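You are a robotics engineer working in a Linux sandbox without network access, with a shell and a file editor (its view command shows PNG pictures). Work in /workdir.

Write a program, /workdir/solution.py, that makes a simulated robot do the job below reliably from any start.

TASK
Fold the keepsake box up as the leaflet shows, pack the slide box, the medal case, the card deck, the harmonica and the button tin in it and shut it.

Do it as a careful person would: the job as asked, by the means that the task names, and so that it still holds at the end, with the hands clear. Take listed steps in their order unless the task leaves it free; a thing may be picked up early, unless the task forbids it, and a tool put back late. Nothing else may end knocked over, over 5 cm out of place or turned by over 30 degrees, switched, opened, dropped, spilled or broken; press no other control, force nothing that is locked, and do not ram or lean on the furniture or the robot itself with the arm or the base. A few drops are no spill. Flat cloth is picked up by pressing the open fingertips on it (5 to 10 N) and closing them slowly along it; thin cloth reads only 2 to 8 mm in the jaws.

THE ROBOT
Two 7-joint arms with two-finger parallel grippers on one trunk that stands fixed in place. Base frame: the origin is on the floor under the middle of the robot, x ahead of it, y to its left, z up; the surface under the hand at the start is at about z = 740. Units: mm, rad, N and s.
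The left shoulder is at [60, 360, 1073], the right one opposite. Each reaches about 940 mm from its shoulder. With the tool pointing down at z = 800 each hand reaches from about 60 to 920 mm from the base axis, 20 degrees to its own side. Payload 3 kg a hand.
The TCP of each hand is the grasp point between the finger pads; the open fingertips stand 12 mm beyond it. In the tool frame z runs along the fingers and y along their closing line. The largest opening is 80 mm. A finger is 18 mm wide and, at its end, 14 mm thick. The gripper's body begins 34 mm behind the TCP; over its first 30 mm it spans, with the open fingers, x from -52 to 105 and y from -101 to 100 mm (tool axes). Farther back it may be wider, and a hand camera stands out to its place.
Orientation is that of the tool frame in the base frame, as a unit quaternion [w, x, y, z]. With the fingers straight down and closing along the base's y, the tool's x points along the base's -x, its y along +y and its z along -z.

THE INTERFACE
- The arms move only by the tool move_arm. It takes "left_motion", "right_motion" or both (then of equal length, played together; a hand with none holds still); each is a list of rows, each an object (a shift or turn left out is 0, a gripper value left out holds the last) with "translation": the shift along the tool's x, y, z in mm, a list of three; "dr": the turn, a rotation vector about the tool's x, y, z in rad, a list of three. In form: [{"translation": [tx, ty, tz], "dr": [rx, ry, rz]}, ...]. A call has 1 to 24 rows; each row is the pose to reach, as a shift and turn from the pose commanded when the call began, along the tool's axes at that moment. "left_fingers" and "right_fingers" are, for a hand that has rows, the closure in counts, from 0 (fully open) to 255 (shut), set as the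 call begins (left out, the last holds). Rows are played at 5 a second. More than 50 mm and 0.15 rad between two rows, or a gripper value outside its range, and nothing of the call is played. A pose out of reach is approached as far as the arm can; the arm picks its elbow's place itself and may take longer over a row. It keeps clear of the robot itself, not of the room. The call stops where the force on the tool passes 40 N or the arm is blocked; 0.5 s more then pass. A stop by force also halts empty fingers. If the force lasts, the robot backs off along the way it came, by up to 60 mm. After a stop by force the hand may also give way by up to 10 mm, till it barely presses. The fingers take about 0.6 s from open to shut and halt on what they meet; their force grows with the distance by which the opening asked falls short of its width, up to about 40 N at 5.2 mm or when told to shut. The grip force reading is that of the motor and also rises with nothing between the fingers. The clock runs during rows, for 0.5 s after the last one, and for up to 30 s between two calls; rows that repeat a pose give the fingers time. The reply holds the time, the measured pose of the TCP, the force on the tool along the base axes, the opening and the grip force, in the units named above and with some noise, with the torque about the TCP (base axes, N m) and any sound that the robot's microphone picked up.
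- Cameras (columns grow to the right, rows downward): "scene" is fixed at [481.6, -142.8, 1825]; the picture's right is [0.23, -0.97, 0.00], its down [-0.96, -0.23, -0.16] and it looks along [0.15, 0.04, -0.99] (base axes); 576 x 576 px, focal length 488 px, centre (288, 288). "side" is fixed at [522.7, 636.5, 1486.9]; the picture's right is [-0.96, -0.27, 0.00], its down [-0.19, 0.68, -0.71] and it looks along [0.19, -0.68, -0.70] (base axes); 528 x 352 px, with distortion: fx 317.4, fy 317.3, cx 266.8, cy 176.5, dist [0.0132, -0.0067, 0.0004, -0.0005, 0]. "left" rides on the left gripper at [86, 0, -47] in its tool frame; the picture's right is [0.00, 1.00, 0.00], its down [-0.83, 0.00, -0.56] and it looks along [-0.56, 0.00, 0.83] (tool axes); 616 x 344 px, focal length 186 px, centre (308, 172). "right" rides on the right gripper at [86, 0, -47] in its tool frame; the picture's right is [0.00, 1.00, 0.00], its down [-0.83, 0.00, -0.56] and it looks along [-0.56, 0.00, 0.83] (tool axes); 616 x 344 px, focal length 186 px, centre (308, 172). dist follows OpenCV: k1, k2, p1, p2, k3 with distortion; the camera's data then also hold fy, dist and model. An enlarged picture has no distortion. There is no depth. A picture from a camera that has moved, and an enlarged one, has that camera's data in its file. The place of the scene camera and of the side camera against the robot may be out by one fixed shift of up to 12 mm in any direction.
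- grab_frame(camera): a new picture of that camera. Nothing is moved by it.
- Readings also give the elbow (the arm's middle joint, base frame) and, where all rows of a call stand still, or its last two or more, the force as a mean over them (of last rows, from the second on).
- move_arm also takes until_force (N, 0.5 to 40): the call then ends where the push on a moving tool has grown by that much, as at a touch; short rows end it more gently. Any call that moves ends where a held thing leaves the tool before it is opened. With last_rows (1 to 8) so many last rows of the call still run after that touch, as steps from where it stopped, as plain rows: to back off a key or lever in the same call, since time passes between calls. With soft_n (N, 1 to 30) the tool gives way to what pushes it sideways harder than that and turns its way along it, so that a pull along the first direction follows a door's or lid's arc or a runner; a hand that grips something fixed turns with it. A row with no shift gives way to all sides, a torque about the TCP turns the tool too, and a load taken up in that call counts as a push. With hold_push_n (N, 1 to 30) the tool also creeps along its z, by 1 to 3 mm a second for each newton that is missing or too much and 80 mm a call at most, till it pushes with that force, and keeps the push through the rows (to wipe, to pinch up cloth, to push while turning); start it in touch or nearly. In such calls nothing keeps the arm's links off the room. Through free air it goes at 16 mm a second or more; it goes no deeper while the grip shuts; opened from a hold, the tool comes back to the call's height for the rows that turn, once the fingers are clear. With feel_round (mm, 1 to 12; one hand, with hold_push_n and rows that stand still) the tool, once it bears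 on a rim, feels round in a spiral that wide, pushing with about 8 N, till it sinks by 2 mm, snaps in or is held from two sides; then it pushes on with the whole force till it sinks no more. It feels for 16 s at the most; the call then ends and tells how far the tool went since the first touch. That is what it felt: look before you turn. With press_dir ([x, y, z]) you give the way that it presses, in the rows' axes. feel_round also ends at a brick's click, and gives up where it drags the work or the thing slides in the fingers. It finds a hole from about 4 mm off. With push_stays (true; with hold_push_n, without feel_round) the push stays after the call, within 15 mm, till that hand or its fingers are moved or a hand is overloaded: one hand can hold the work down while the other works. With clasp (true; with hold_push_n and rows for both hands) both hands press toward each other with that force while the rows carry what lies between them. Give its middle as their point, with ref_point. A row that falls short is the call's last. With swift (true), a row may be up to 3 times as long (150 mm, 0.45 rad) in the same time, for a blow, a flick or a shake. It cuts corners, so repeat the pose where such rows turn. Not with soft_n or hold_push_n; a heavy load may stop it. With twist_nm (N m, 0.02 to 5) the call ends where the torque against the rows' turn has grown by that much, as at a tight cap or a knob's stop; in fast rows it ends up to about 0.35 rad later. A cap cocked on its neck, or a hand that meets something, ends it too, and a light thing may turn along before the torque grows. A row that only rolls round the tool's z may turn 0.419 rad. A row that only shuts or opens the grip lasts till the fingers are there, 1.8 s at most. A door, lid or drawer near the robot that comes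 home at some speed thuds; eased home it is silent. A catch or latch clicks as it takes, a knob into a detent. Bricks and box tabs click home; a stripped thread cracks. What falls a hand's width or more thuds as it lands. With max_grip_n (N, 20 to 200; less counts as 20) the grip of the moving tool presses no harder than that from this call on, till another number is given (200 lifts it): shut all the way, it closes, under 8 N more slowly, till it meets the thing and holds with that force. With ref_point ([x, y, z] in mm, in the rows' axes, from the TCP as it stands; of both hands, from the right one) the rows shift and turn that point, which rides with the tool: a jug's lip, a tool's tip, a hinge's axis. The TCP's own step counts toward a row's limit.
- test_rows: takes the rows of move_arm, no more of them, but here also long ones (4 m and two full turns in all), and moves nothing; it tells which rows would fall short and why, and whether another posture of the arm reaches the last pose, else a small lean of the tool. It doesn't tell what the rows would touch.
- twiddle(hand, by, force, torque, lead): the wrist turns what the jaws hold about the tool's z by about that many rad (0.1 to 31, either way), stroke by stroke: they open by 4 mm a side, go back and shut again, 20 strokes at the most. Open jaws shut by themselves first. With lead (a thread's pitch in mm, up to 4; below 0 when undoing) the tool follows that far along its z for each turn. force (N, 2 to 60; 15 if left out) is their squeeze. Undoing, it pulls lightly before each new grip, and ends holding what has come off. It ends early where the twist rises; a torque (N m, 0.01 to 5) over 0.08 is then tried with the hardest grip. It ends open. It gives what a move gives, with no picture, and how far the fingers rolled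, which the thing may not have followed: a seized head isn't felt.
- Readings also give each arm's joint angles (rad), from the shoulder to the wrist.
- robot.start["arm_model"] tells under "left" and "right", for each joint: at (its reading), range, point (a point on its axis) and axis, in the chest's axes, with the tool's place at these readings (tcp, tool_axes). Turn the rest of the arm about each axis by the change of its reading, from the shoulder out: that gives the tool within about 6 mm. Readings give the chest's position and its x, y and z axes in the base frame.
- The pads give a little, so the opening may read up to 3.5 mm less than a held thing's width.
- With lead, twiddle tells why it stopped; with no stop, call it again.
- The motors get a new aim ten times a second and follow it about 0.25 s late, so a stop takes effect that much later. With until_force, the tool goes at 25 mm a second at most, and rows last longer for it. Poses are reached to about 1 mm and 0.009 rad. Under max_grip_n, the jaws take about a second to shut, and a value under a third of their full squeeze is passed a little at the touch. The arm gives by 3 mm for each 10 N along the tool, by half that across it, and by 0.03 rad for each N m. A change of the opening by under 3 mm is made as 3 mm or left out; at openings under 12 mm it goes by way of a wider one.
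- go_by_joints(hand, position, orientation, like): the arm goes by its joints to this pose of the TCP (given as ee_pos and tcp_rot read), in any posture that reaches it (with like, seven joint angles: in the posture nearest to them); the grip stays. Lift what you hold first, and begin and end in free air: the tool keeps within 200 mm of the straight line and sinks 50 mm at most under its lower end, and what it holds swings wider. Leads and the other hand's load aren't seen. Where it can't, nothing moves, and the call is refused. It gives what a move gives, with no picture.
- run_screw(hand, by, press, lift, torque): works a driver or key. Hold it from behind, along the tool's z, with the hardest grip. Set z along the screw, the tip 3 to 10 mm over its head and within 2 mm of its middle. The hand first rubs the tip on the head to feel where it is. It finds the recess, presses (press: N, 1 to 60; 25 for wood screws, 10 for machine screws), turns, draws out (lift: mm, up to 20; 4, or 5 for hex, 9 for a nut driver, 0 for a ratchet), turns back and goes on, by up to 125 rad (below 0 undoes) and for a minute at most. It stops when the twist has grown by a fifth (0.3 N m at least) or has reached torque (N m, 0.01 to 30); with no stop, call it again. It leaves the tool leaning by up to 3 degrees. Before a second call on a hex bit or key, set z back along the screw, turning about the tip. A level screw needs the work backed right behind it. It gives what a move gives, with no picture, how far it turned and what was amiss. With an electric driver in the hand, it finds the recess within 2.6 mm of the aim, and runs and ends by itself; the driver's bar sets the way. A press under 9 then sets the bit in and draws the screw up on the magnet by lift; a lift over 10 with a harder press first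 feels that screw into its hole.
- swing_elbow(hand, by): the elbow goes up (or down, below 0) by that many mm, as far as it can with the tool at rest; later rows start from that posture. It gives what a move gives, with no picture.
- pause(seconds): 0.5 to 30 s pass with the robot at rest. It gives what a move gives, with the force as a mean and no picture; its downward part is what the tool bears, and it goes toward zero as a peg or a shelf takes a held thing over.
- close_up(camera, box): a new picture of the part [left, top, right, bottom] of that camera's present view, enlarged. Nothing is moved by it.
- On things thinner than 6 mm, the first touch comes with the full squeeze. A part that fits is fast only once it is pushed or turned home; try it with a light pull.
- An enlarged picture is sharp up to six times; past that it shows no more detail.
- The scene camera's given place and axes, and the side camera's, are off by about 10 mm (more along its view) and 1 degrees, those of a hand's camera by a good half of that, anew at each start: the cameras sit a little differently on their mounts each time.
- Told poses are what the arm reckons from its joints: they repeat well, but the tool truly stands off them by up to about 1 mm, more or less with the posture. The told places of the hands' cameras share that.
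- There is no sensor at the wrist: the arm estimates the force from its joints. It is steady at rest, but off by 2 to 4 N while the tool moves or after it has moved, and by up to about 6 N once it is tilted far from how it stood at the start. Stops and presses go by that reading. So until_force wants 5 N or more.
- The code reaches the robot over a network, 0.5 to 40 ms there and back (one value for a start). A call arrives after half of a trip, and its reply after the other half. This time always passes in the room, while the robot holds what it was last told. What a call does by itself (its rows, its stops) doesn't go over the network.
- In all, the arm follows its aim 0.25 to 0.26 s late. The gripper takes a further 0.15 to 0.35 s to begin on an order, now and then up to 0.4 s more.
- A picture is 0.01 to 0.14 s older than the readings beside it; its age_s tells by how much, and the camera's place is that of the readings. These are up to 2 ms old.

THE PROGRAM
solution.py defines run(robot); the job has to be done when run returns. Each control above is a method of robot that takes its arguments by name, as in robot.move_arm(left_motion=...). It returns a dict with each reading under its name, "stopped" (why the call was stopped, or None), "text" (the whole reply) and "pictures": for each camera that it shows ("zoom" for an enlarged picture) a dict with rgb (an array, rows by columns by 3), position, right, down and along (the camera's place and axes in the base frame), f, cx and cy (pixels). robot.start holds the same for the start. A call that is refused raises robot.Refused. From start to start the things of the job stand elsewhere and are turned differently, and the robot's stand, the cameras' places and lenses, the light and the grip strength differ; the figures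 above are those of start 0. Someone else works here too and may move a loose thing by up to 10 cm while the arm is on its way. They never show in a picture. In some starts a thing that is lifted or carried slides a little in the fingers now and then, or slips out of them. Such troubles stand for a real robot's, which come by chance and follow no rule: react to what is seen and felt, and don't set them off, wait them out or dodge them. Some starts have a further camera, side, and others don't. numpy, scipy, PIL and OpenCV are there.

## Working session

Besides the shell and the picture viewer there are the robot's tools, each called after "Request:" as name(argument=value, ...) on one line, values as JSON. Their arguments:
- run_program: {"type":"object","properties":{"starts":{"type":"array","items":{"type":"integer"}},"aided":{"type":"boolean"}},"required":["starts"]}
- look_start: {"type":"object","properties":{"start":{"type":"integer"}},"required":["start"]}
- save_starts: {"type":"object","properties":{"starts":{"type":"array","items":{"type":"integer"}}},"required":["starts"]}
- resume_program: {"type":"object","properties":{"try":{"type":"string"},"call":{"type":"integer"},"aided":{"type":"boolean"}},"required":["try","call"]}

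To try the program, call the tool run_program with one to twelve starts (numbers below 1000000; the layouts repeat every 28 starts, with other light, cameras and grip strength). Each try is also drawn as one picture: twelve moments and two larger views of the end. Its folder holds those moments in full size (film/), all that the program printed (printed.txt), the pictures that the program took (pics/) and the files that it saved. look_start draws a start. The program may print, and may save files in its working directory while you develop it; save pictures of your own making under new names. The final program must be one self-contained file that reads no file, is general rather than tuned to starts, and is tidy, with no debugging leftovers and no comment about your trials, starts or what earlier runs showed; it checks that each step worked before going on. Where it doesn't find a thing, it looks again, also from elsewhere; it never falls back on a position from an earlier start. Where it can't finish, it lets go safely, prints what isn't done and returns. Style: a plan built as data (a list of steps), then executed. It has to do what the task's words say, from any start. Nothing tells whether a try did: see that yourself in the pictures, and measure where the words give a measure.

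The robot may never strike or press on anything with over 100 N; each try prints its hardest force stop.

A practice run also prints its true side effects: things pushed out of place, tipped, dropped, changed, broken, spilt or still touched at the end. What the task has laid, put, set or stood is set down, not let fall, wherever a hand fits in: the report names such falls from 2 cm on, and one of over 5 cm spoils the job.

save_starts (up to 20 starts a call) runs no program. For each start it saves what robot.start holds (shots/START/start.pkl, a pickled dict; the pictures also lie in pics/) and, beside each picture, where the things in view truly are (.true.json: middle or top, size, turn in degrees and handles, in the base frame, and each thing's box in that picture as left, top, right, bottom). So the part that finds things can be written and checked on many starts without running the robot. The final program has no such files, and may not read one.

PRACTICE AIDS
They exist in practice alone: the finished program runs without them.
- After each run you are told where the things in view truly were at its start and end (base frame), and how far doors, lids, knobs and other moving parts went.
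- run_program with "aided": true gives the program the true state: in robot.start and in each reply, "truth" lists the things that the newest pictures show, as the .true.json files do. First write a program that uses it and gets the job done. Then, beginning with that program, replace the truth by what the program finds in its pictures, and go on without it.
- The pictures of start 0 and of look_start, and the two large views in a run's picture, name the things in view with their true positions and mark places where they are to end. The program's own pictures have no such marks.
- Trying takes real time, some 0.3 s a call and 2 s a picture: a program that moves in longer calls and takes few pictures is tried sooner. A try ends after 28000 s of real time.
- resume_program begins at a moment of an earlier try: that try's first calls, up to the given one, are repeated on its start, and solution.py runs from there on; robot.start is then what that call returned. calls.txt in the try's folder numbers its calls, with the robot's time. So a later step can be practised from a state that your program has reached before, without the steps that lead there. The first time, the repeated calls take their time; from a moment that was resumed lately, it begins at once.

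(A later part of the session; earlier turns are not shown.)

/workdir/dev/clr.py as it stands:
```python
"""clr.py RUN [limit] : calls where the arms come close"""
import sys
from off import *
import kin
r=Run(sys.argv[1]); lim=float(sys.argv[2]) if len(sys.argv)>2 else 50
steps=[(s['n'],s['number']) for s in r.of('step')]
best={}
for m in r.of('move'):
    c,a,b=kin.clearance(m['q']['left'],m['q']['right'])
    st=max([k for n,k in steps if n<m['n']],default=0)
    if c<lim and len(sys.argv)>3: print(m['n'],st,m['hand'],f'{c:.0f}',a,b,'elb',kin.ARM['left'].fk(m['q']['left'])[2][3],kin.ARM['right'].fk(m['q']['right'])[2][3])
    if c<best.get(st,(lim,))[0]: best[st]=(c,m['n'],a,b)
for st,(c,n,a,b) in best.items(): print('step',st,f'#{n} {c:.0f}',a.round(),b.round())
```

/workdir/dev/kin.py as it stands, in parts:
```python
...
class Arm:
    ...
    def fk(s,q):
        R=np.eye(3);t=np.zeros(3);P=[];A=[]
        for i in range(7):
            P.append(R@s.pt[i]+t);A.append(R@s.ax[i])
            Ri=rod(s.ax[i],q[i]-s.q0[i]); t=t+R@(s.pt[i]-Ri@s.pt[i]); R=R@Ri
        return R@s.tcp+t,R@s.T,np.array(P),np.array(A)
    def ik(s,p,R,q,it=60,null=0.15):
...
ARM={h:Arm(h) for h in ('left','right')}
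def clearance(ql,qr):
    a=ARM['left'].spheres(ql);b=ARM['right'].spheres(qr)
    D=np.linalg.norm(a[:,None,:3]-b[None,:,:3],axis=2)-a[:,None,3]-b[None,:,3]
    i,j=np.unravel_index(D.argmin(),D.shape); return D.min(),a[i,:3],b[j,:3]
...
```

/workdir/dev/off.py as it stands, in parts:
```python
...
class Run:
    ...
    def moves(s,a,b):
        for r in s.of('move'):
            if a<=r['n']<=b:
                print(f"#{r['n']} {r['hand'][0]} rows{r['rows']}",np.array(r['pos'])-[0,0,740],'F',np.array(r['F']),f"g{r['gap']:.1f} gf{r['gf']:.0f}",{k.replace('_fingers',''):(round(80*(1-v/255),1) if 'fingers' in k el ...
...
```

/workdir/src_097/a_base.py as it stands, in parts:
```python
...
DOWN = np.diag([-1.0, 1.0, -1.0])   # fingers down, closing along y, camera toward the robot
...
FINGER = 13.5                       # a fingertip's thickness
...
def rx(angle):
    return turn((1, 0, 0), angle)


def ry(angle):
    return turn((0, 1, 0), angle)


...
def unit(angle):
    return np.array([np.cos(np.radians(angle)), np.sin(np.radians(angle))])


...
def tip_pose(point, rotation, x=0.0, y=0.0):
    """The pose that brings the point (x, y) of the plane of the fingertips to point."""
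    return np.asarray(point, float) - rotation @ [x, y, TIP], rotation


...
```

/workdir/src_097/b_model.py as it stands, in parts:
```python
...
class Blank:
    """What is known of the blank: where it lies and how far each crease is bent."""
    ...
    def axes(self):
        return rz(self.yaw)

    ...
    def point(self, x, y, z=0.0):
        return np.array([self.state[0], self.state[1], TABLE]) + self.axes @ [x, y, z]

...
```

```bash
cd /workdir; cut -c1-230 runs/099_start3/log.txt | grep -E "measure|STEP|STOP|elbow|extra" | awk '/pack the slide/{s=1} /draw the box along/{s=0} !s' ; cd dev; python3 -c "
from off import *
R=Run('099_start3'); R.moves(1091,1200); R.moves(1335,1370)" | sed -E 's/(FW|NS|nfe|NW|ffe|FS|nbe|fbe|FWg)=[0-9]+ //g' | cut -c1-150; python3 clr.py 099_start3 70
```

```text
#1085 1426s STEP 19 crease the back wall (real 0)
#1090 1432s   measure ok [0.99, 0.62] 0.2s at 652 -31 -0.6 err 0.9 -0.9 -0.6 | FW=90/nan WT=90/91 IW=90/nan BW=-1/-0 FL=54/56 NS=93/92 nfe=85/nan nbe=87/85 NW=93/95 FS=91/nan ffe=84/nan fbe=86/86 FWg=98/96
#1094 1437s   measure ok [0.95] 0.1s at 651 -30 -0.4 err 0.0 -0.1 -0.4 | FW=89/90 WT=90/91 IW=90/89 LID=1/nan FL=54/nan NS=93/92 nfe=84/nan nbe=87/85 NW=93/95 FS=91/90 ffe=84/nan fbe=85/86 FWg=98/nan
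#1105 1449s   measure ok [0.91] 0.0s at 652 -31 -0.4 err 1.0 -0.8 -0.4 | FW=89/90 WT=90/91 IW=90/89 FL=55/nan NS=93/92 nfe=84/nan nbe=87/85 NW=93/95 FS=91/90 ffe=84/nan fbe=85/86 FWg=97/nan
#1137 1495s   measure ok [0.99, 0.75] 0.1s at 648 -32 -1.0 err 0.8 -0.9 0.0 | FW=90/nan WT=90/91 IW=90/nan BW=17/20 LID=1/-1 FL=54/54 NS=90/91 nfe=84/nan nbe=87/86 NW=93/95 FS=91/nan ffe=84/nan fbe=85/87 FWg=97/96
#1137 1495s STEP 20 fold the back wall up and open it again (real 133)
#1140 1497s   measure ok [0.99, 0.75] 0.1s at 648 -32 -0.8 err 1.3 -1.3 0.2 | FW=91/nan WT=90/91 IW=90/nan BW=17/20 LID=1/-1 FL=53/54 NS=89/91 nfe=83/nan nbe=87/86 NW=94/95 FS=92/nan ffe=84/nan fbe=85/87 FWg=97/96
#1144 1503s   measure ok [0.87, 0.88] 0.1s at 649 -31 -0.8 err 1.7 0.1 0.2 | FW=89/89 WT=90/91 IW=90/89 BW=17/20 LID=1/nan FL=53/nan NS=91/91 nfe=84/nan nbe=87/86 NW=94/95 FS=93/90 ffe=84/nan fbe=85/87 FWg=97/nan
#1156 1518s   measure ok [1.0] 0.1s at 648 -32 -0.7 err 1.3 -0.7 0.3 | FW=90/90 WT=90/95 IW=90/84 BW=17/nan LID=1/-1 FL=53/54 NS=91/91 nfe=84/nan nbe=87/nan NW=94/95 FS=92/90 ffe=84/nan fbe=85/87 FWg=97/nan
#1180 1552s   elbow left [297.3, 433.2, 1286.0] -> [300.1, 402.8, 1291.1]
#1180 1552s   extra {'left hand out of reach, approached as far as the arm can': 'row 1'}
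#1188 1566s   measure ok [1.0] 0.1s at 646 -33 -1.3 err 0.4 -0.6 -0.3 | FW=90/nan WT=90/95 IW=90/nan BW=3/3 LID=-2/-2 FL=52/53 NS=89/90 nfe=84/nan nbe=87/86 NW=94/95 FS=92/nan ffe=84/nan fbe=85/87 FWg=98/96
#1328 1743s STEP 26 draw the box along (real 466)
#1331 1747s   measure ok [0.86, 0.9] 0.1s at 646 -33 -1.1 err -0.3 -0.7 -0.1 | FW=90/90 WT=92/95 IW=90/84 BW=3/3 LID=-1/nan FL=52/nan NS=90/90 nfe=86/nan nbe=87/84 NW=95/nan FS=92/90 ffe=86/90 fbe=83/87 FWg=98/nan
#1340 1761s   measure ok [0.86, 0.85, 0.84] 0.2s at 621 -207 -0.5 err 0.8 -1.6 -0.5 | FW=91/90 WT=92/94 IW=90/86 BW=3/3 LID=-1/nan FL=52/nan NS=91/90 nfe=87/nan nbe=87/84 NW=95/nan FS=92/90 ffe=87/90 fbe=83/87 FWg=98/nan
#1340 1761s STEP 27 raise the back wall and the lid (real 490)
#1343 1764s   measure ok [0.99, 0.61] 0.2s at 621 -208 -0.2 err 0.9 -2.8 -0.2 | FW=92/90 WT=92/94 IW=90/86 BW=4/3 LID=-3/-2 FL=52/nan NS=90/90 nfe=87/nan nbe=87/84 NW=95/95 FS=92/nan ffe=87/nan fbe=83/87 FWg=98/nan
#1356 1787s   elbow right [193.9, -475.1, 1347.8] -> [161.0, -370.0, 1383.0]
#1356 1787s   extra {'right hand out of reach, approached as far as the arm can': 'row 1'}
#1364 1802s   measure ok [0.92] 0.1s at 620 -214 -0.1 err -0.5 -4.4 -0.1 | FW=93/nan WT=93/nan IW=90/nan BW=85/88 LID=8/6 FL=47/44 NS=90/90 nfe=88/nan nbe=87/90 NW=95/95 FS=91/90 ffe=88/nan fbe=83/90 FWg=98/96
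#1364 1802s STEP 28 bring the lid down and tuck its flap in (real 586)
#1384 1832s   measure ok [0.93, 0.87] 0.2s at 619 -221 -0.8 err 0.4 -3.7 0.2 | FW=94/nan WT=93/94 IW=90/nan BW=82/87 LID=90/85 FL=87/91 NS=90/nan nfe=88/nan nbe=87/89 NW=95/95 FS=91/90 ffe=88/nan fbe=83/89 FWg=98/96
#1384 1832s STEP 29 press the lid shut (real 660)
#1394 1849s   measure ok [0.93, 0.66] 0.1s at 620 -221 -0.7 err 0.8 -3.9 0.3 | FW=93/90 WT=93/94 IW=90/86 BW=82/nan LID=97/93 FL=87/87 NS=89/90 nfe=88/nan nbe=87/89 NW=95/94 FS=93/nan ffe=88/90 fbe=83/nan FWg=98/nan
#1394 1849s STEP 30 take the hands clear (real 677)
#1091 l rows0 [350.3 410.6 230.2] F [-0.5 -0.3 -3.3] g50.0 gf0 {'joints': 1} T 651 -30 0 WT=91 FL=56 
#1092 r rows11 [ 650.9 -111.3  140.1] F [-2.1 -0.3 -0.2] g0.0 gf26 {'right': 0.0} T 651 -30 0 WT=91 IW=89 
#1095 r rows7 [651.3 -35.1  85.1] F [-2.4  2.2  1.8] g0.0 gf26 {} T 651 -30 0 WT=91 IW=89 
#1096 r rows3 [651.6 -34.9  17.4] F [-0.6  1.3  0.7] g0.0 gf26 {} T 651 -30 0 WT=91 IW=89 
#1097 r rows3 [650.7 -35.4  15.3] F [-1.6  3.   0.7] g0.0 gf25 {} T 651 -30 0 WT=91 IW=89 
#1098 r rows3 [650.6 -35.4  15.2] F [-5.2  0.9  8.1] g0.0 gf26 {} T 651 -30 0 WT=91 IW=89 
#1099 r rows3 [650.6 -35.4  15.2] F [-5.7  0.7 13.2] g0.0 gf26 {} T 651 -30 0 WT=91 IW=89 
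#1100 r rows3 [650.6 -35.4  15.1] F [-2.7  0.7 17.1] g0.0 gf26 {} T 651 -30 0 WT=91 IW=89 
#1101 r rows3 [650.6 -35.4  15.1] F [-5.6 -1.  23.2] g0.0 gf25 {} T 651 -30 0 WT=91 IW=89 
#1102 r rows1 [650.5 -35.4  15.1] F [-3.9  0.  23.9] g0.0 gf26 {} T 651 -30 0 WT=91 IW=89 
#1103 l rows7 [582.3 299.9 139.7] F [-2.   1.  -0.5] g50.0 gf0 {'left': 49.9} T 651 -30 0 WT=91 IW=89 
#1106 l rows6 [624.8 340.5  29.8] F [-0.8  0.8 -1.1] g50.0 gf0 {} T 651 -30 0 WT=91 IW=89 FL=56 
#1107 l rows6 [624.4 340.5  29. ] F [ 0.2  0.3 -1.9] g2.9 gf20 {'max_grip_n': 20, 'left': 0.0} T 651 -30 0 WT=91 IW=89 FL=69 
#1108 l rows3 [624.  338.7  55.9] F [-0.7 -5.9 -3.4] g2.9 gf20 {} T 651 -30 0 WT=91 IW=89 LID=3 FL=64 
#1109 l rows3 [624.3 334.1  82.7] F [-1.7 -4.5 -4.9] g2.9 gf20 {} T 651 -29 0 WT=91 IW=89 LID=5 FL=60 
#1110 l rows3 [624.  325.7 108.9] F [-0.6 -5.7 -6.5] g2.9 gf20 {} T 651 -29 0 WT=91 IW=89 LID=8 FL=56 
#1111 l rows3 [624.  314.4 135.5] F [ 0.8 -5.6 -6.4] g2.9 gf19 {} T 651 -29 0 WT=91 IW=89 LID=10 FL=51 
#1112 l rows3 [623.7 300.5 160.1] F [-1.  -5.4 -7.7] g2.9 gf20 {} T 651 -29 0 WT=91 IW=89 LID=10 FL=47 
#1113 l rows3 [623.7 284.2 182.8] F [-0.4 -3.2 -8.8] g2.9 gf20 {} T 651 -28 0 WT=91 IW=89 LID=10 FL=43 
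#1114 l rows3 [623.6 265.2 204. ] F [-1.9 -4.7 -8.6] g2.9 gf20 {} T 651 -28 0 WT=91 IW=89 BW=36 LID=9 FL=40 
#1115 l rows3 [623.  243.6 223.5] F [-1.6 -4.6 -9.5] g2.9 gf20 {} T 651 -28 0 WT=91 IW=89 BW=43 LID=8 FL=36 
#1116 l rows3 [623.3 220.4 240.8] F [ -0.7  -3.5 -11.8] g2.9 gf20 {} T 651 -28 -1 WT=91 IW=89 BW=50 LID=8 FL=32 
#1117 l rows3 [623.1 196.2 254.6] F [ -1.   -2.8 -12.4] g2.9 gf20 {} T 651 -28 -1 WT=91 IW=89 BW=56 LID=8 FL=28 
#1119 l rows3 [623.7 210.  247.3] F [-1.5 -1.9 -9.8] g2.9 gf20 {} T 651 -28 -1 WT=91 IW=89 BW=54 LID=6 FL=31 
#1120 l rows3 [623.7 224.2 238.6] F [-3.  -3.4 -6.7] g2.9 gf20 {} T 651 -28 -1 WT=91 IW=89 BW=51 LID=5 FL=34 
#1121 l rows3 [624.1 238.2 228.6] F [-0.1 -3.2 -6.2] g2.9 gf20 {} T 651 -28 -1 WT=91 IW=89 BW=47 LID=5 FL=36 
#1122 l rows3 [624.2 250.8 218.4] F [-1.3 -2.2 -6.5] g2.9 gf20 {} T 651 -28 -1 WT=91 IW=89 BW=44 LID=4 FL=38 
#1123 l rows3 [624.5 263.8 206.9] F [-0.6 -3.1 -6.2] g2.9 gf20 {} T 651 -28 -1 WT=91 IW=89 BW=41 LID=4 FL=41 
#1124 l rows3 [624.6 275.1 195.1] F [-2.4 -2.9 -3.9] g2.9 gf20 {} T 651 -28 -1 WT=91 IW=89 BW=38 LID=3 FL=43 
#1125 l rows3 [624.7 286.  181.9] F [-1.7 -3.1 -5.7] g2.9 gf20 {} T 651 -28 -1 WT=91 IW=89 LID=3 FL=46 
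#1126 l rows3 [624.9 296.1 168.2] F [ 0.2 -3.2 -5.9] g2.9 gf20 {} T 651 -28 -1 WT=91 IW=89 LID=2 FL=49 
#1127 l rows3 [624.9 305.4 154.1] F [ 0.2 -1.9 -4.9] g2.9 gf20 {} T 651 -28 -1 WT=91 IW=89 LID=1 FL=51 
#1128 l rows3 [624.9 313.4 139.7] F [-0.2 -0.9 -2.8] g2.9 gf20 {} T 651 -28 -1 WT=91 IW=89 FL=54 
#1130 l rows4 [624.5 313.7 139.9] F [ 0.1  2.1 -2. ] g50.2 gf0 {'max_grip_n': 200, 'left': 49.9} T 651 -28 -1 WT=91 IW=89 LID=-1 FL=54 
#1131 l rows2 [624.4 324.7 207.3] F [-2.1  0.6 -2.6] g50.2 gf0 {} T 651 -28 -1 WT=91 IW=89 BW=20 FL=54 
#1132 r rows3 [645.6 -37.7 111.1] F [-0.6  1.7 -0.9] g0.0 gf26 {} T 647 -31 -1 WT=91 IW=89 BW=20 FL=54 
#1133 r rows1 [646.6 -37.1 130.4] F [ 0.4  2.4 -1.5] g0.0 gf25 {} T 647 -31 -1 WT=91 IW=89 BW=20 FL=54 
#1134 r rows0 [ 349.9 -410.3  229.6] F [-1.2  1.7 -0.5] g0.0 gf25 {'joints': 1} T 647 -31 -1 BW=20 LID=-1 FL=54 
#1135 l rows6 [454.8 231.9 271.5] F [-0.5  1.1 -2.5] g50.2 gf0 {'left': 49.9} T 647 -31 -1 WT=91 BW=20 LID=-1 FL=54 
#1138 l rows1 [452.4 231.4 271.8] F [-1.1  0.3 -3.6] g50.2 gf0 {'left': 49.9} T 647 -31 -1 WT=91 BW=20 LID=-1 FL=54 
#1141 l rows0 [350.6 409.3 230.3] F [-0.2 -0.2 -2.2] g50.2 gf0 {'joints': 1} T 647 -31 -1 WT=91 LID=-1 FL=54 
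#1142 r rows11 [ 646.8 -112.6  143.6] F [-1.8  3.3  0.1] g0.0 gf25 {'right': 0.0} T 647 -31 -1 WT=91 IW=89 BW=20 
#1145 r rows6 [ 647.5 -129.5  142.1] F [-2.9  2.7  1.4] g0.0 gf26 {} T 647 -31 -1 WT=91 IW=89 BW=20 
#1146 r rows3 [ 648.  -130.2   74.7] F [-2.3  0.9 -0.1] g0.0 gf26 {} T 647 -31 -1 WT=91 IW=89 BW=20 
#1147 r rows3 [ 646.8 -130.3   71.8] F [-1.3  1.   3.6] g0.0 gf26 {} T 647 -31 -1 WT=91 IW=89 BW=20 
#1148 r rows3 [ 646.9 -130.4   71.1] F [-0.9  2.1  9.7] g0.0 gf25 {} T 647 -31 -1 WT=91 IW=89 BW=20 
#1149 r rows3 [ 646.8 -130.7   70.3] F [-3.1  1.7 16.6] g0.0 gf26 {} T 647 -31 -1 WT=91 IW=89 BW=20 
#1150 r rows3 [ 646.7 -130.7   69.8] F [-2.2  3.1 20.3] g0.0 gf26 {} T 647 -31 -1 WT=91 IW=89 BW=20 
#1151 r rows2 [ 646.8 -130.5   69.7] F [-1.9  2.2 22.9] g0.0 gf26 {} T 647 -31 -1 WT=91 IW=88 BW=20 
#1152 r rows1 [ 646.8 -130.5   69.6] F [-1.8  2.3 22.9] g0.0 gf26 {} T 647 -31 -1 WT=91 IW=88 BW=20 
#1153 r rows1 [ 646.8 -130.5   69.2] F [-2.5  2.3 24.8] g0.0 gf26 {} T 647 -31 -1 WT=94 IW=86 BW=20 
#1154 l rows7 [582.5 301.7 209.7] F [-0.4  1.1 -2.3] g50.2 gf0 {'left': 49.9} T 647 -31 -1 WT=95 IW=84 LID=-1 FL=54 
#1157 l rows5 [622.1 319.4 109.7] F [ 0.2  1.3 -2.3] g50.2 gf0 {} T 647 -31 -1 WT=95 IW=84 LID=-1 FL=54 
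#1158 l rows6 [622.5 318.2 109.4] F [ 0.1 -2.4 -3.4] g2.9 gf20 {'max_grip_n': 20, 'left': 0.0} T 647 -31 -1 WT=95 IW=84 LID=-1 FL=66 
#1159 l rows3 [622.5 308.5 140. ] F [-0.8 -2.4 -3.3] g2.9 gf20 {} T 648 -31 -1 tilt3 WT=95 IW=84 FL=64 
#1160 l rows3 [622.1 292.5 168. ] F [-1.8 -0.6 -4. ] g2.9 gf20 {} T 648 -31 -1 tilt3 WT=95 IW=84 FL=61 
#1161 l rows3 [621.7 272.2 194.2] F [-1.5  0.2 -2.9] g2.9 gf21 {} T 648 -30 -1 tilt2 WT=95 IW=84 LID=2 FL=56 
#1162 l rows3 [621.6 247.9 218. ] F [-1.2  0.6 -4.6] g2.9 gf20 {} T 648 -30 -1 tilt2 WT=95 IW=84 LID=4 FL=52 
#1163 l rows3 [621.2 221.4 238.2] F [-0.6  0.6 -4.4] g2.9 gf20 {} T 648 -30 -1 tilt2 WT=95 IW=84 LID=6 FL=47 
#1164 l rows3 [620.8 191.9 255.6] F [-2.7 -0.1 -3.3] g2.9 gf20 {} T 648 -30 -1 tilt2 WT=95 IW=84 LID=8 FL=43 
#1165 l rows3 [620.3 160.8 268.7] F [-2.3  1.8 -2.8] g2.9 gf20 {} T 648 -30 -1 tilt2 WT=95 IW=84 LID=9 FL=38 
#1166 l rows3 [620.2 128.  278.1] F [ 0.  1. -2.] g2.9 gf20 {} T 648 -30 -1 tilt2 WT=95 IW=84 LID=9 FL=34 
#1167 l rows3 [619.6  94.6 284.4] F [-0.7  2.1 -3.1] g2.9 gf20 {} T 648 -30 -1 tilt2 WT=95 IW=84 LID=9 FL=30 
#1168 l rows3 [619.1  59.5 285.7] F [ 0.6  1.3 -3.2] g2.9 gf20 {} T 648 -30 -1 tilt2 WT=95 IW=84 LID=9 FL=25 
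#1170 l rows6 [619.7 101.7 281.4] F [-0.8  0.4 -2.1] g2.9 gf20 {} T 648 -30 -1 tilt2 WT=95 IW=84 LID=7 FL=31 
#1171 l rows3 [620.2 143.  272.7] F [-0.7  1.1 -2.3] g2.9 gf20 {} T 648 -30 -1 tilt1 WT=95 IW=84 LID=5 FL=36 
#1172 l rows3 [620.8 182.1 258.8] F [-3.1  0.5 -3.9] g2.9 gf20 {} T 648 -30 -1 tilt1 WT=95 IW=84 LID=4 FL=41 
#1173 l rows3 [621.3 218.  238.7] F [ 0.5  0.5 -2.5] g2.9 gf20 {} T 648 -30 -1 tilt1 WT=95 IW=84 LID=3 FL=46 
#1174 l rows3 [622.1 251.8 212.3] F [-1.3 -0.3 -2.4] g2.9 gf21 {} T 648 -30 -1 tilt1 WT=95 IW=84 LID=1 FL=51 
#1175 l rows3 [622.4 279.5 182.6] F [ 1.4  0.6 -3.8] g2.9 gf20 {} T 648 -30 -1 tilt1 WT=95 IW=84 FL=56 
#1176 l rows3 [622.5 302.6 148.8] F [-1.8 -2.7 -4. ] g2.9 gf21 {} T 648 -30 -1 tilt1 WT=95 IW=84 FL=60 
#1177 l rows3 [622.9 320.1 112.2] F [-0.4 -3.4 -3.7] g2.9 gf20 {} T 648 -30 -1 tilt1 WT=95 IW=84 LID=-2 FL=65 
#1178 l rows3 [623.2 331.5  73.3] F [-0.6 -4.3 -4.1] g2.9 gf20 {} T 648 -30 -1 WT=95 IW=84 LID=-2 FL=68 
#1179 l rows3 [623.4 337.4  33.2] F [ 0.2 -4.1 -2.9] g2.9 gf19 {} T 648 -30 -1 WT=95 IW=84 LID=-2 FL=73 
#1180 l rows0 [623.2 337.5  32.3] F [-2.3 -3.4 -3. ] g2.9 gf20 {'joints': 1} T 648 -30 -1 WT=95 IW=84 LID=-2 FL=73 
#1182 l rows4 [623.2 337.1  32.9] F [-1.5  1.6 -2.9] g50.2 gf0 {'max_grip_n': 200, 'left': 49.9} T 648 -30 -1 WT=95 IW=84 LID=-2 FL=53 
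#1183 l rows2 [622.6 357.3 100.2] F [-1.3 -0.7 -3.2] g50.2 gf0 {} T 648 -30 -1 WT=95 IW=84 LID=-2 FL=53 
#1184 r rows3 [ 644.1 -130.4  168.2] F [-2.2  1.9 -0.9] g0.0 gf25 {} T 646 -32 -1 WT=95 IW=84 LID=-2 FL=53 
#1185 r rows0 [ 350.1 -410.5  229.8] F [-1.9  1.1  1. ] g0.0 gf26 {'joints': 1} T 646 -32 -1 BW=3 LID=-2 FL=53 
#1186 l rows7 [451.5 233.  271.5] F [-0.8  0.9 -3.4] g50.2 gf0 {'left': 49.9} T 646 -32 -1 WT=95 BW=3 LID=-2 FL=53 
#1189 l rows9 [557.  502.1 110.6] F [-0.2 -0.9 -3. ] g72.2 gf0 {'left': 72.2} T 646 -32 -1 WT=95 BW=3 LID=-2 FL=53 
#1192 l rows2 [557.  502.6  43.5] F [ 0.2  0.  -2.1] g72.2 gf0 {} T 646 -32 -1 WT=95 BW=3 LID=-2 FL=53 
#1193 l rows5 [556.6 502.5  20.6] F [-0.8 -0.4 -2.8] g72.2 gf0 {'until_force': 9} T 646 -32 -1 WT=95 BW=3 LID=-2 FL=53 
#1194 l rows6 [556.6 502.5  20.7] F [-0.9 -0.5 -2.3] g53.7 gf18 {'max_grip_n': 20, 'left': 0.0} T 646 -32 -1 WT=95 BW=3 LID=-2 FL=53 
#1195 l rows2 [556.7 502.6  35.4] F [ 0.2 -0.1 -4.3] g53.7 gf18 {} T 646 -32 -1 WT=95 BW=3 LID=-2 FL=53 
#1196 l rows2 [556.7 502.4  80.5] F [ 0.1 -0.1 -3.8] g53.7 gf18 {} T 646 -32 -1 WT=95 BW=3 LID=-2 FL=53 
#1197 l rows14 [644.8 -33.2  82.7] F [-1.   1.3 -2.9] g53.7 gf18 {} T 646 -32 -1 WT=95 IW=84 BW=3 LID=-2 
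#1200 l rows12 [683.8 -72.4  84.4] F [-2.7  0.8 -2.7] g53.7 gf18 {} T 646 -32 -1 WT=95 IW=84 BW=3 
#1335 r rows15 [ 619.  -307.8   50. ] F [-0.6  3.3  2.1] g9.4 gf20 {} T 620 -205 -1 WT=95 IW=86 BW=3 
#1336 r rows4 [ 619.2 -307.7   50.5] F [-1.4  4.1  0.9] g36.4 gf0 {'max_grip_n': 200, 'right': 36.1} T 620 -205 0 WT=94 IW=86 BW=3 
#1337 r rows1 [ 618.5 -307.8   90.3] F [-2.1  1.6  0.5] g36.4 gf0 {} T 620 -205 0 WT=94 IW=86 BW=3 
#1338 r rows1 [ 619.  -308.2  130.6] F [1.  2.8 0.1] g36.4 gf0 {} T 620 -205 0 WT=94 IW=86 BW=3 
#1341 r rows8 [ 420.9 -144.7  271.1] F [-0.6  2.  -2.1] g50.3 gf0 {'right': 49.9} T 620 -205 0 WT=94 IW=86 BW=3 LID=-2 
#1344 r rows13 [594.  165.   38.8] F [-2.7  1.7  2.2] g50.3 gf0 {} T 620 -205 0 BW=3 LID=-2 FL=53 
#1345 r rows6 [593.6 164.5  38.8] F [-1.   2.9  1.5] g2.9 gf20 {'max_grip_n': 20, 'right': 0.0} T 620 -205 0 BW=5 LID=-2 FL=65 
#1346 r rows6 [593.6 154.4  90.2] F [-1.4  5.2 -0.1] g2.9 gf20 {} T 620 -204 0 BW=16 FL=60 
#1347 r rows6 [593.  133.9 137.9] F [-1.4  2.7 -1. ] g2.9 gf20 {} T 620 -203 0 BW=25 LID=1 FL=56 
#1348 r rows6 [592.8 105.9 179.7] F [-2.6  3.7  1.2] g2.9 gf20 {} T 620 -202 0 BW=35 LID=3 FL=51 
#1349 r rows3 [592.6  79.  208.3] F [-1.9  3.8 -1.3] g2.9 gf20 {} T 620 -201 0 BW=43 LID=4 FL=49 
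#1350 r rows3 [592.2  47.4 232.1] F [-1.9  0.9 -1.6] g2.9 gf20 {} T 620 -200 0 BW=51 LID=5 FL=48 
#1351 r rows3 [591.8  12.7 252.2] F [-1.2  3.8 -1.5] g2.9 gf20 {} T 620 -199 0 BW=58 LID=6 FL=46 
#1352 r rows3 [591.6 -25.  266. ] F [-3.4  3.5 -1.2] g2.9 gf20 {} T 620 -198 0 tilt1 BW=66 LID=8 FL=45 
#1353 r rows3 [591.8 -64.  274.5] F [-3.4  3.1 -1.1] g2.9 gf20 {} T 620 -198 0 tilt1 BW=74 LID=8 FL=43 
#1354 r rows3 [ 591.2 -103.   277.5] F [-4.5  3.5 -0.5] g2.9 gf20 {} T 620 -198 0 tilt1 BW=81 LID=8 FL=42 
#1355 r rows3 [ 590.8 -143.2  274. ] F [-0.5  3.2 -1.4] g2.9 gf20 {} T 620 -201 0 tilt2 WT=94 BW=89 LID=8 FL=41 
#1356 r rows0 [ 590.7 -143.1  274.4] F [-2.1  3.  -2.5] g2.9 gf20 {'joints': 1} T 620 -201 0 tilt2 WT=94 BW=89 LID=8 FL=42 
#1357 l rows14 [556.8  25.6 129.7] F [-0.9  1.1 -2.7] g0.0 gf26 {'left': 0.0} T 619 -202 0 tilt2 WT=94 BW=89 LID=7 FL=42 
#1358 l rows11 [556.1 -89.8 111.5] F [-1.3 -0.9 -1.8] g0.0 gf25 {} T 620 -207 0 tilt1 BW=89 LID=6 FL=43 
#1360 r rows4 [ 591.1 -143.5  274.2] F [-1.   2.5 -0.6] g60.0 gf0 {'max_grip_n': 200, 'right': 59.9} T 620 -210 0 BW=88 LID=6 FL=44 
#1361 r rows2 [ 591.1 -186.4  309.6] F [-1.5  2.9 -0.3] g80.1 gf0 {'right': 80.0} T 620 -210 0 BW=88 LID=6 FL=44 
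#1362 r rows7 [ 579.6 -298.3  271.6] F [-0.7  2.6  0.2] g80.1 gf0 {} T 620 -210 0 BW=88 LID=6 FL=44 
#1365 r rows2 [ 580.1 -297.9  325.1] F [-0.2  0.8 -0.7] g80.1 gf0 {} T 620 -210 0 BW=88 LID=6 FL=44 
#1366 r rows6 [ 654.4 -123.6  315.1] F [-1.8  1.8 -1.4] g80.1 gf0 {} T 620 -210 0 BW=89 LID=6 FL=44 
#1367 r rows12 [ 654.6 -123.8  254.5] F [-1.2  3.3  2.8] g80.1 gf0 {'until_force': 9} T 620 -210 0 BW=89 LID=6 FL=44 
#1368 r rows13 [ 654.5 -231.7  225.6] F [-0.8  3.4  0.2] g80.1 gf0 {} T 620 -210 0 WT=94 BW=90 LID=30 FL=44 
#1369 l rows13 [649.8 -91.6  44.1] F [-1.6 -0.1 -2.3] g0.0 gf26 {} T 619 -214 -1 BW=90 LID=29 FL=44 
#1370 r rows14 [ 654.9 -310.6  130.8] F [-0.4  3.5 -0.2] g80.1 gf0 {} T 619 -214 -1 WT=94 IW=86 BW=90 LID=70 FL=44 
step 20 #1168 60 [ 599.  -41. 1054.] [ 602. -184. 1033.]
step 28 #1371 13 [ 590.  -51. 1009.] [ 567. -164. 1049.]
step 29 #1386 24 [ 589.  -51. 1008.] [ 565. -182. 1012.]
```

```bash
cd /workdir; cat > tmp/t.py <<'E'
import sys,pickle; sys.path.insert(0,'/workdir/dev')
from swingclr import *
def records(d):
    out=[]
    with open(d+'/rec.pkl','rb') as f:
        while True:
            try: out.append(pickle.load(f))
            except EOFError: return out
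R=records('/workdir/runs/099_start3')
m=[r for r in R if r['kind']=='move' and r['n']==1168][0]
ql0,qr0=np.array(m['q']['left']),np.array(m['q']['right'])
print('real',kin.clearance(ql0,qr0))
for cx in (600,655):
  b=Blank(); b.state[:3]=cx,-30,0
  for hx,lean in [(0,40),(0,43),(60,40),(60,43),(75,43)]:
    pose=tip_pose(b.point(hx,-105,54),rx(lean)@DOWN,y=-FINGER)
    q,e,mm=kin.ARM['right'].ik(*pose,qr0,null=0)
    out=[]
    for back,ll in ((90,28),(94,24),(94,28),(96,24)):
        y,z=np.array([106.5,1.5])+(51.1+206.5)*unit(back)+30*unit(90+ll)
        ql,e2,_=kin.ARM['left'].ik(b.point(-30,y,z),b.axes@rx(ll)@ry(-15)@DOWN,ql0,null=0)
        out.append(round(kin.clearance(ql,q)[0]))
    print(cx,hx,lean,out,'err',round(e,1),round(e2,1),'elbow',kin.ARM['right'].fk(q)[2][3].round())
E
python3 tmp/t.py
```

```text
real (np.float64(59.640049177184295), array([ 599.12,  -40.79, 1053.68]), array([ 602.3 , -183.98, 1033.47]))
600 0 40 [62, 49, 44, 40] err 0.0 0.0 elbow [ 304. -375. 1290.]
600 0 43 [74, 62, 56, 53] err 0.0 0.0 elbow [ 306. -385. 1286.]
600 60 40 [78, 66, 61, 58] err 0.0 0.0 elbow [ 326. -368. 1262.]
600 60 43 [90, 79, 74, 70] err 0.0 0.0 elbow [ 328. -377. 1259.]
600 75 43 [96, 85, 80, 77] err 0.0 0.0 elbow [ 334. -375. 1251.]
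655 0 40 [65, 52, 47, 43] err 0.0 0.0 elbow [ 324. -369. 1265.]
655 0 43 [76, 63, 58, 54] err 0.0 0.0 elbow [ 326. -378. 1261.]
655 60 40 [78, 66, 61, 58] err 0.0 0.0 elbow [ 346. -361. 1230.]
655 60 43 [90, 78, 73, 70] err 0.0 0.0 elbow [ 348. -369. 1227.]
655 75 43 [95, 84, 79, 76] err 0.0 0.0 elbow [ 353. -367. 1217.]
```

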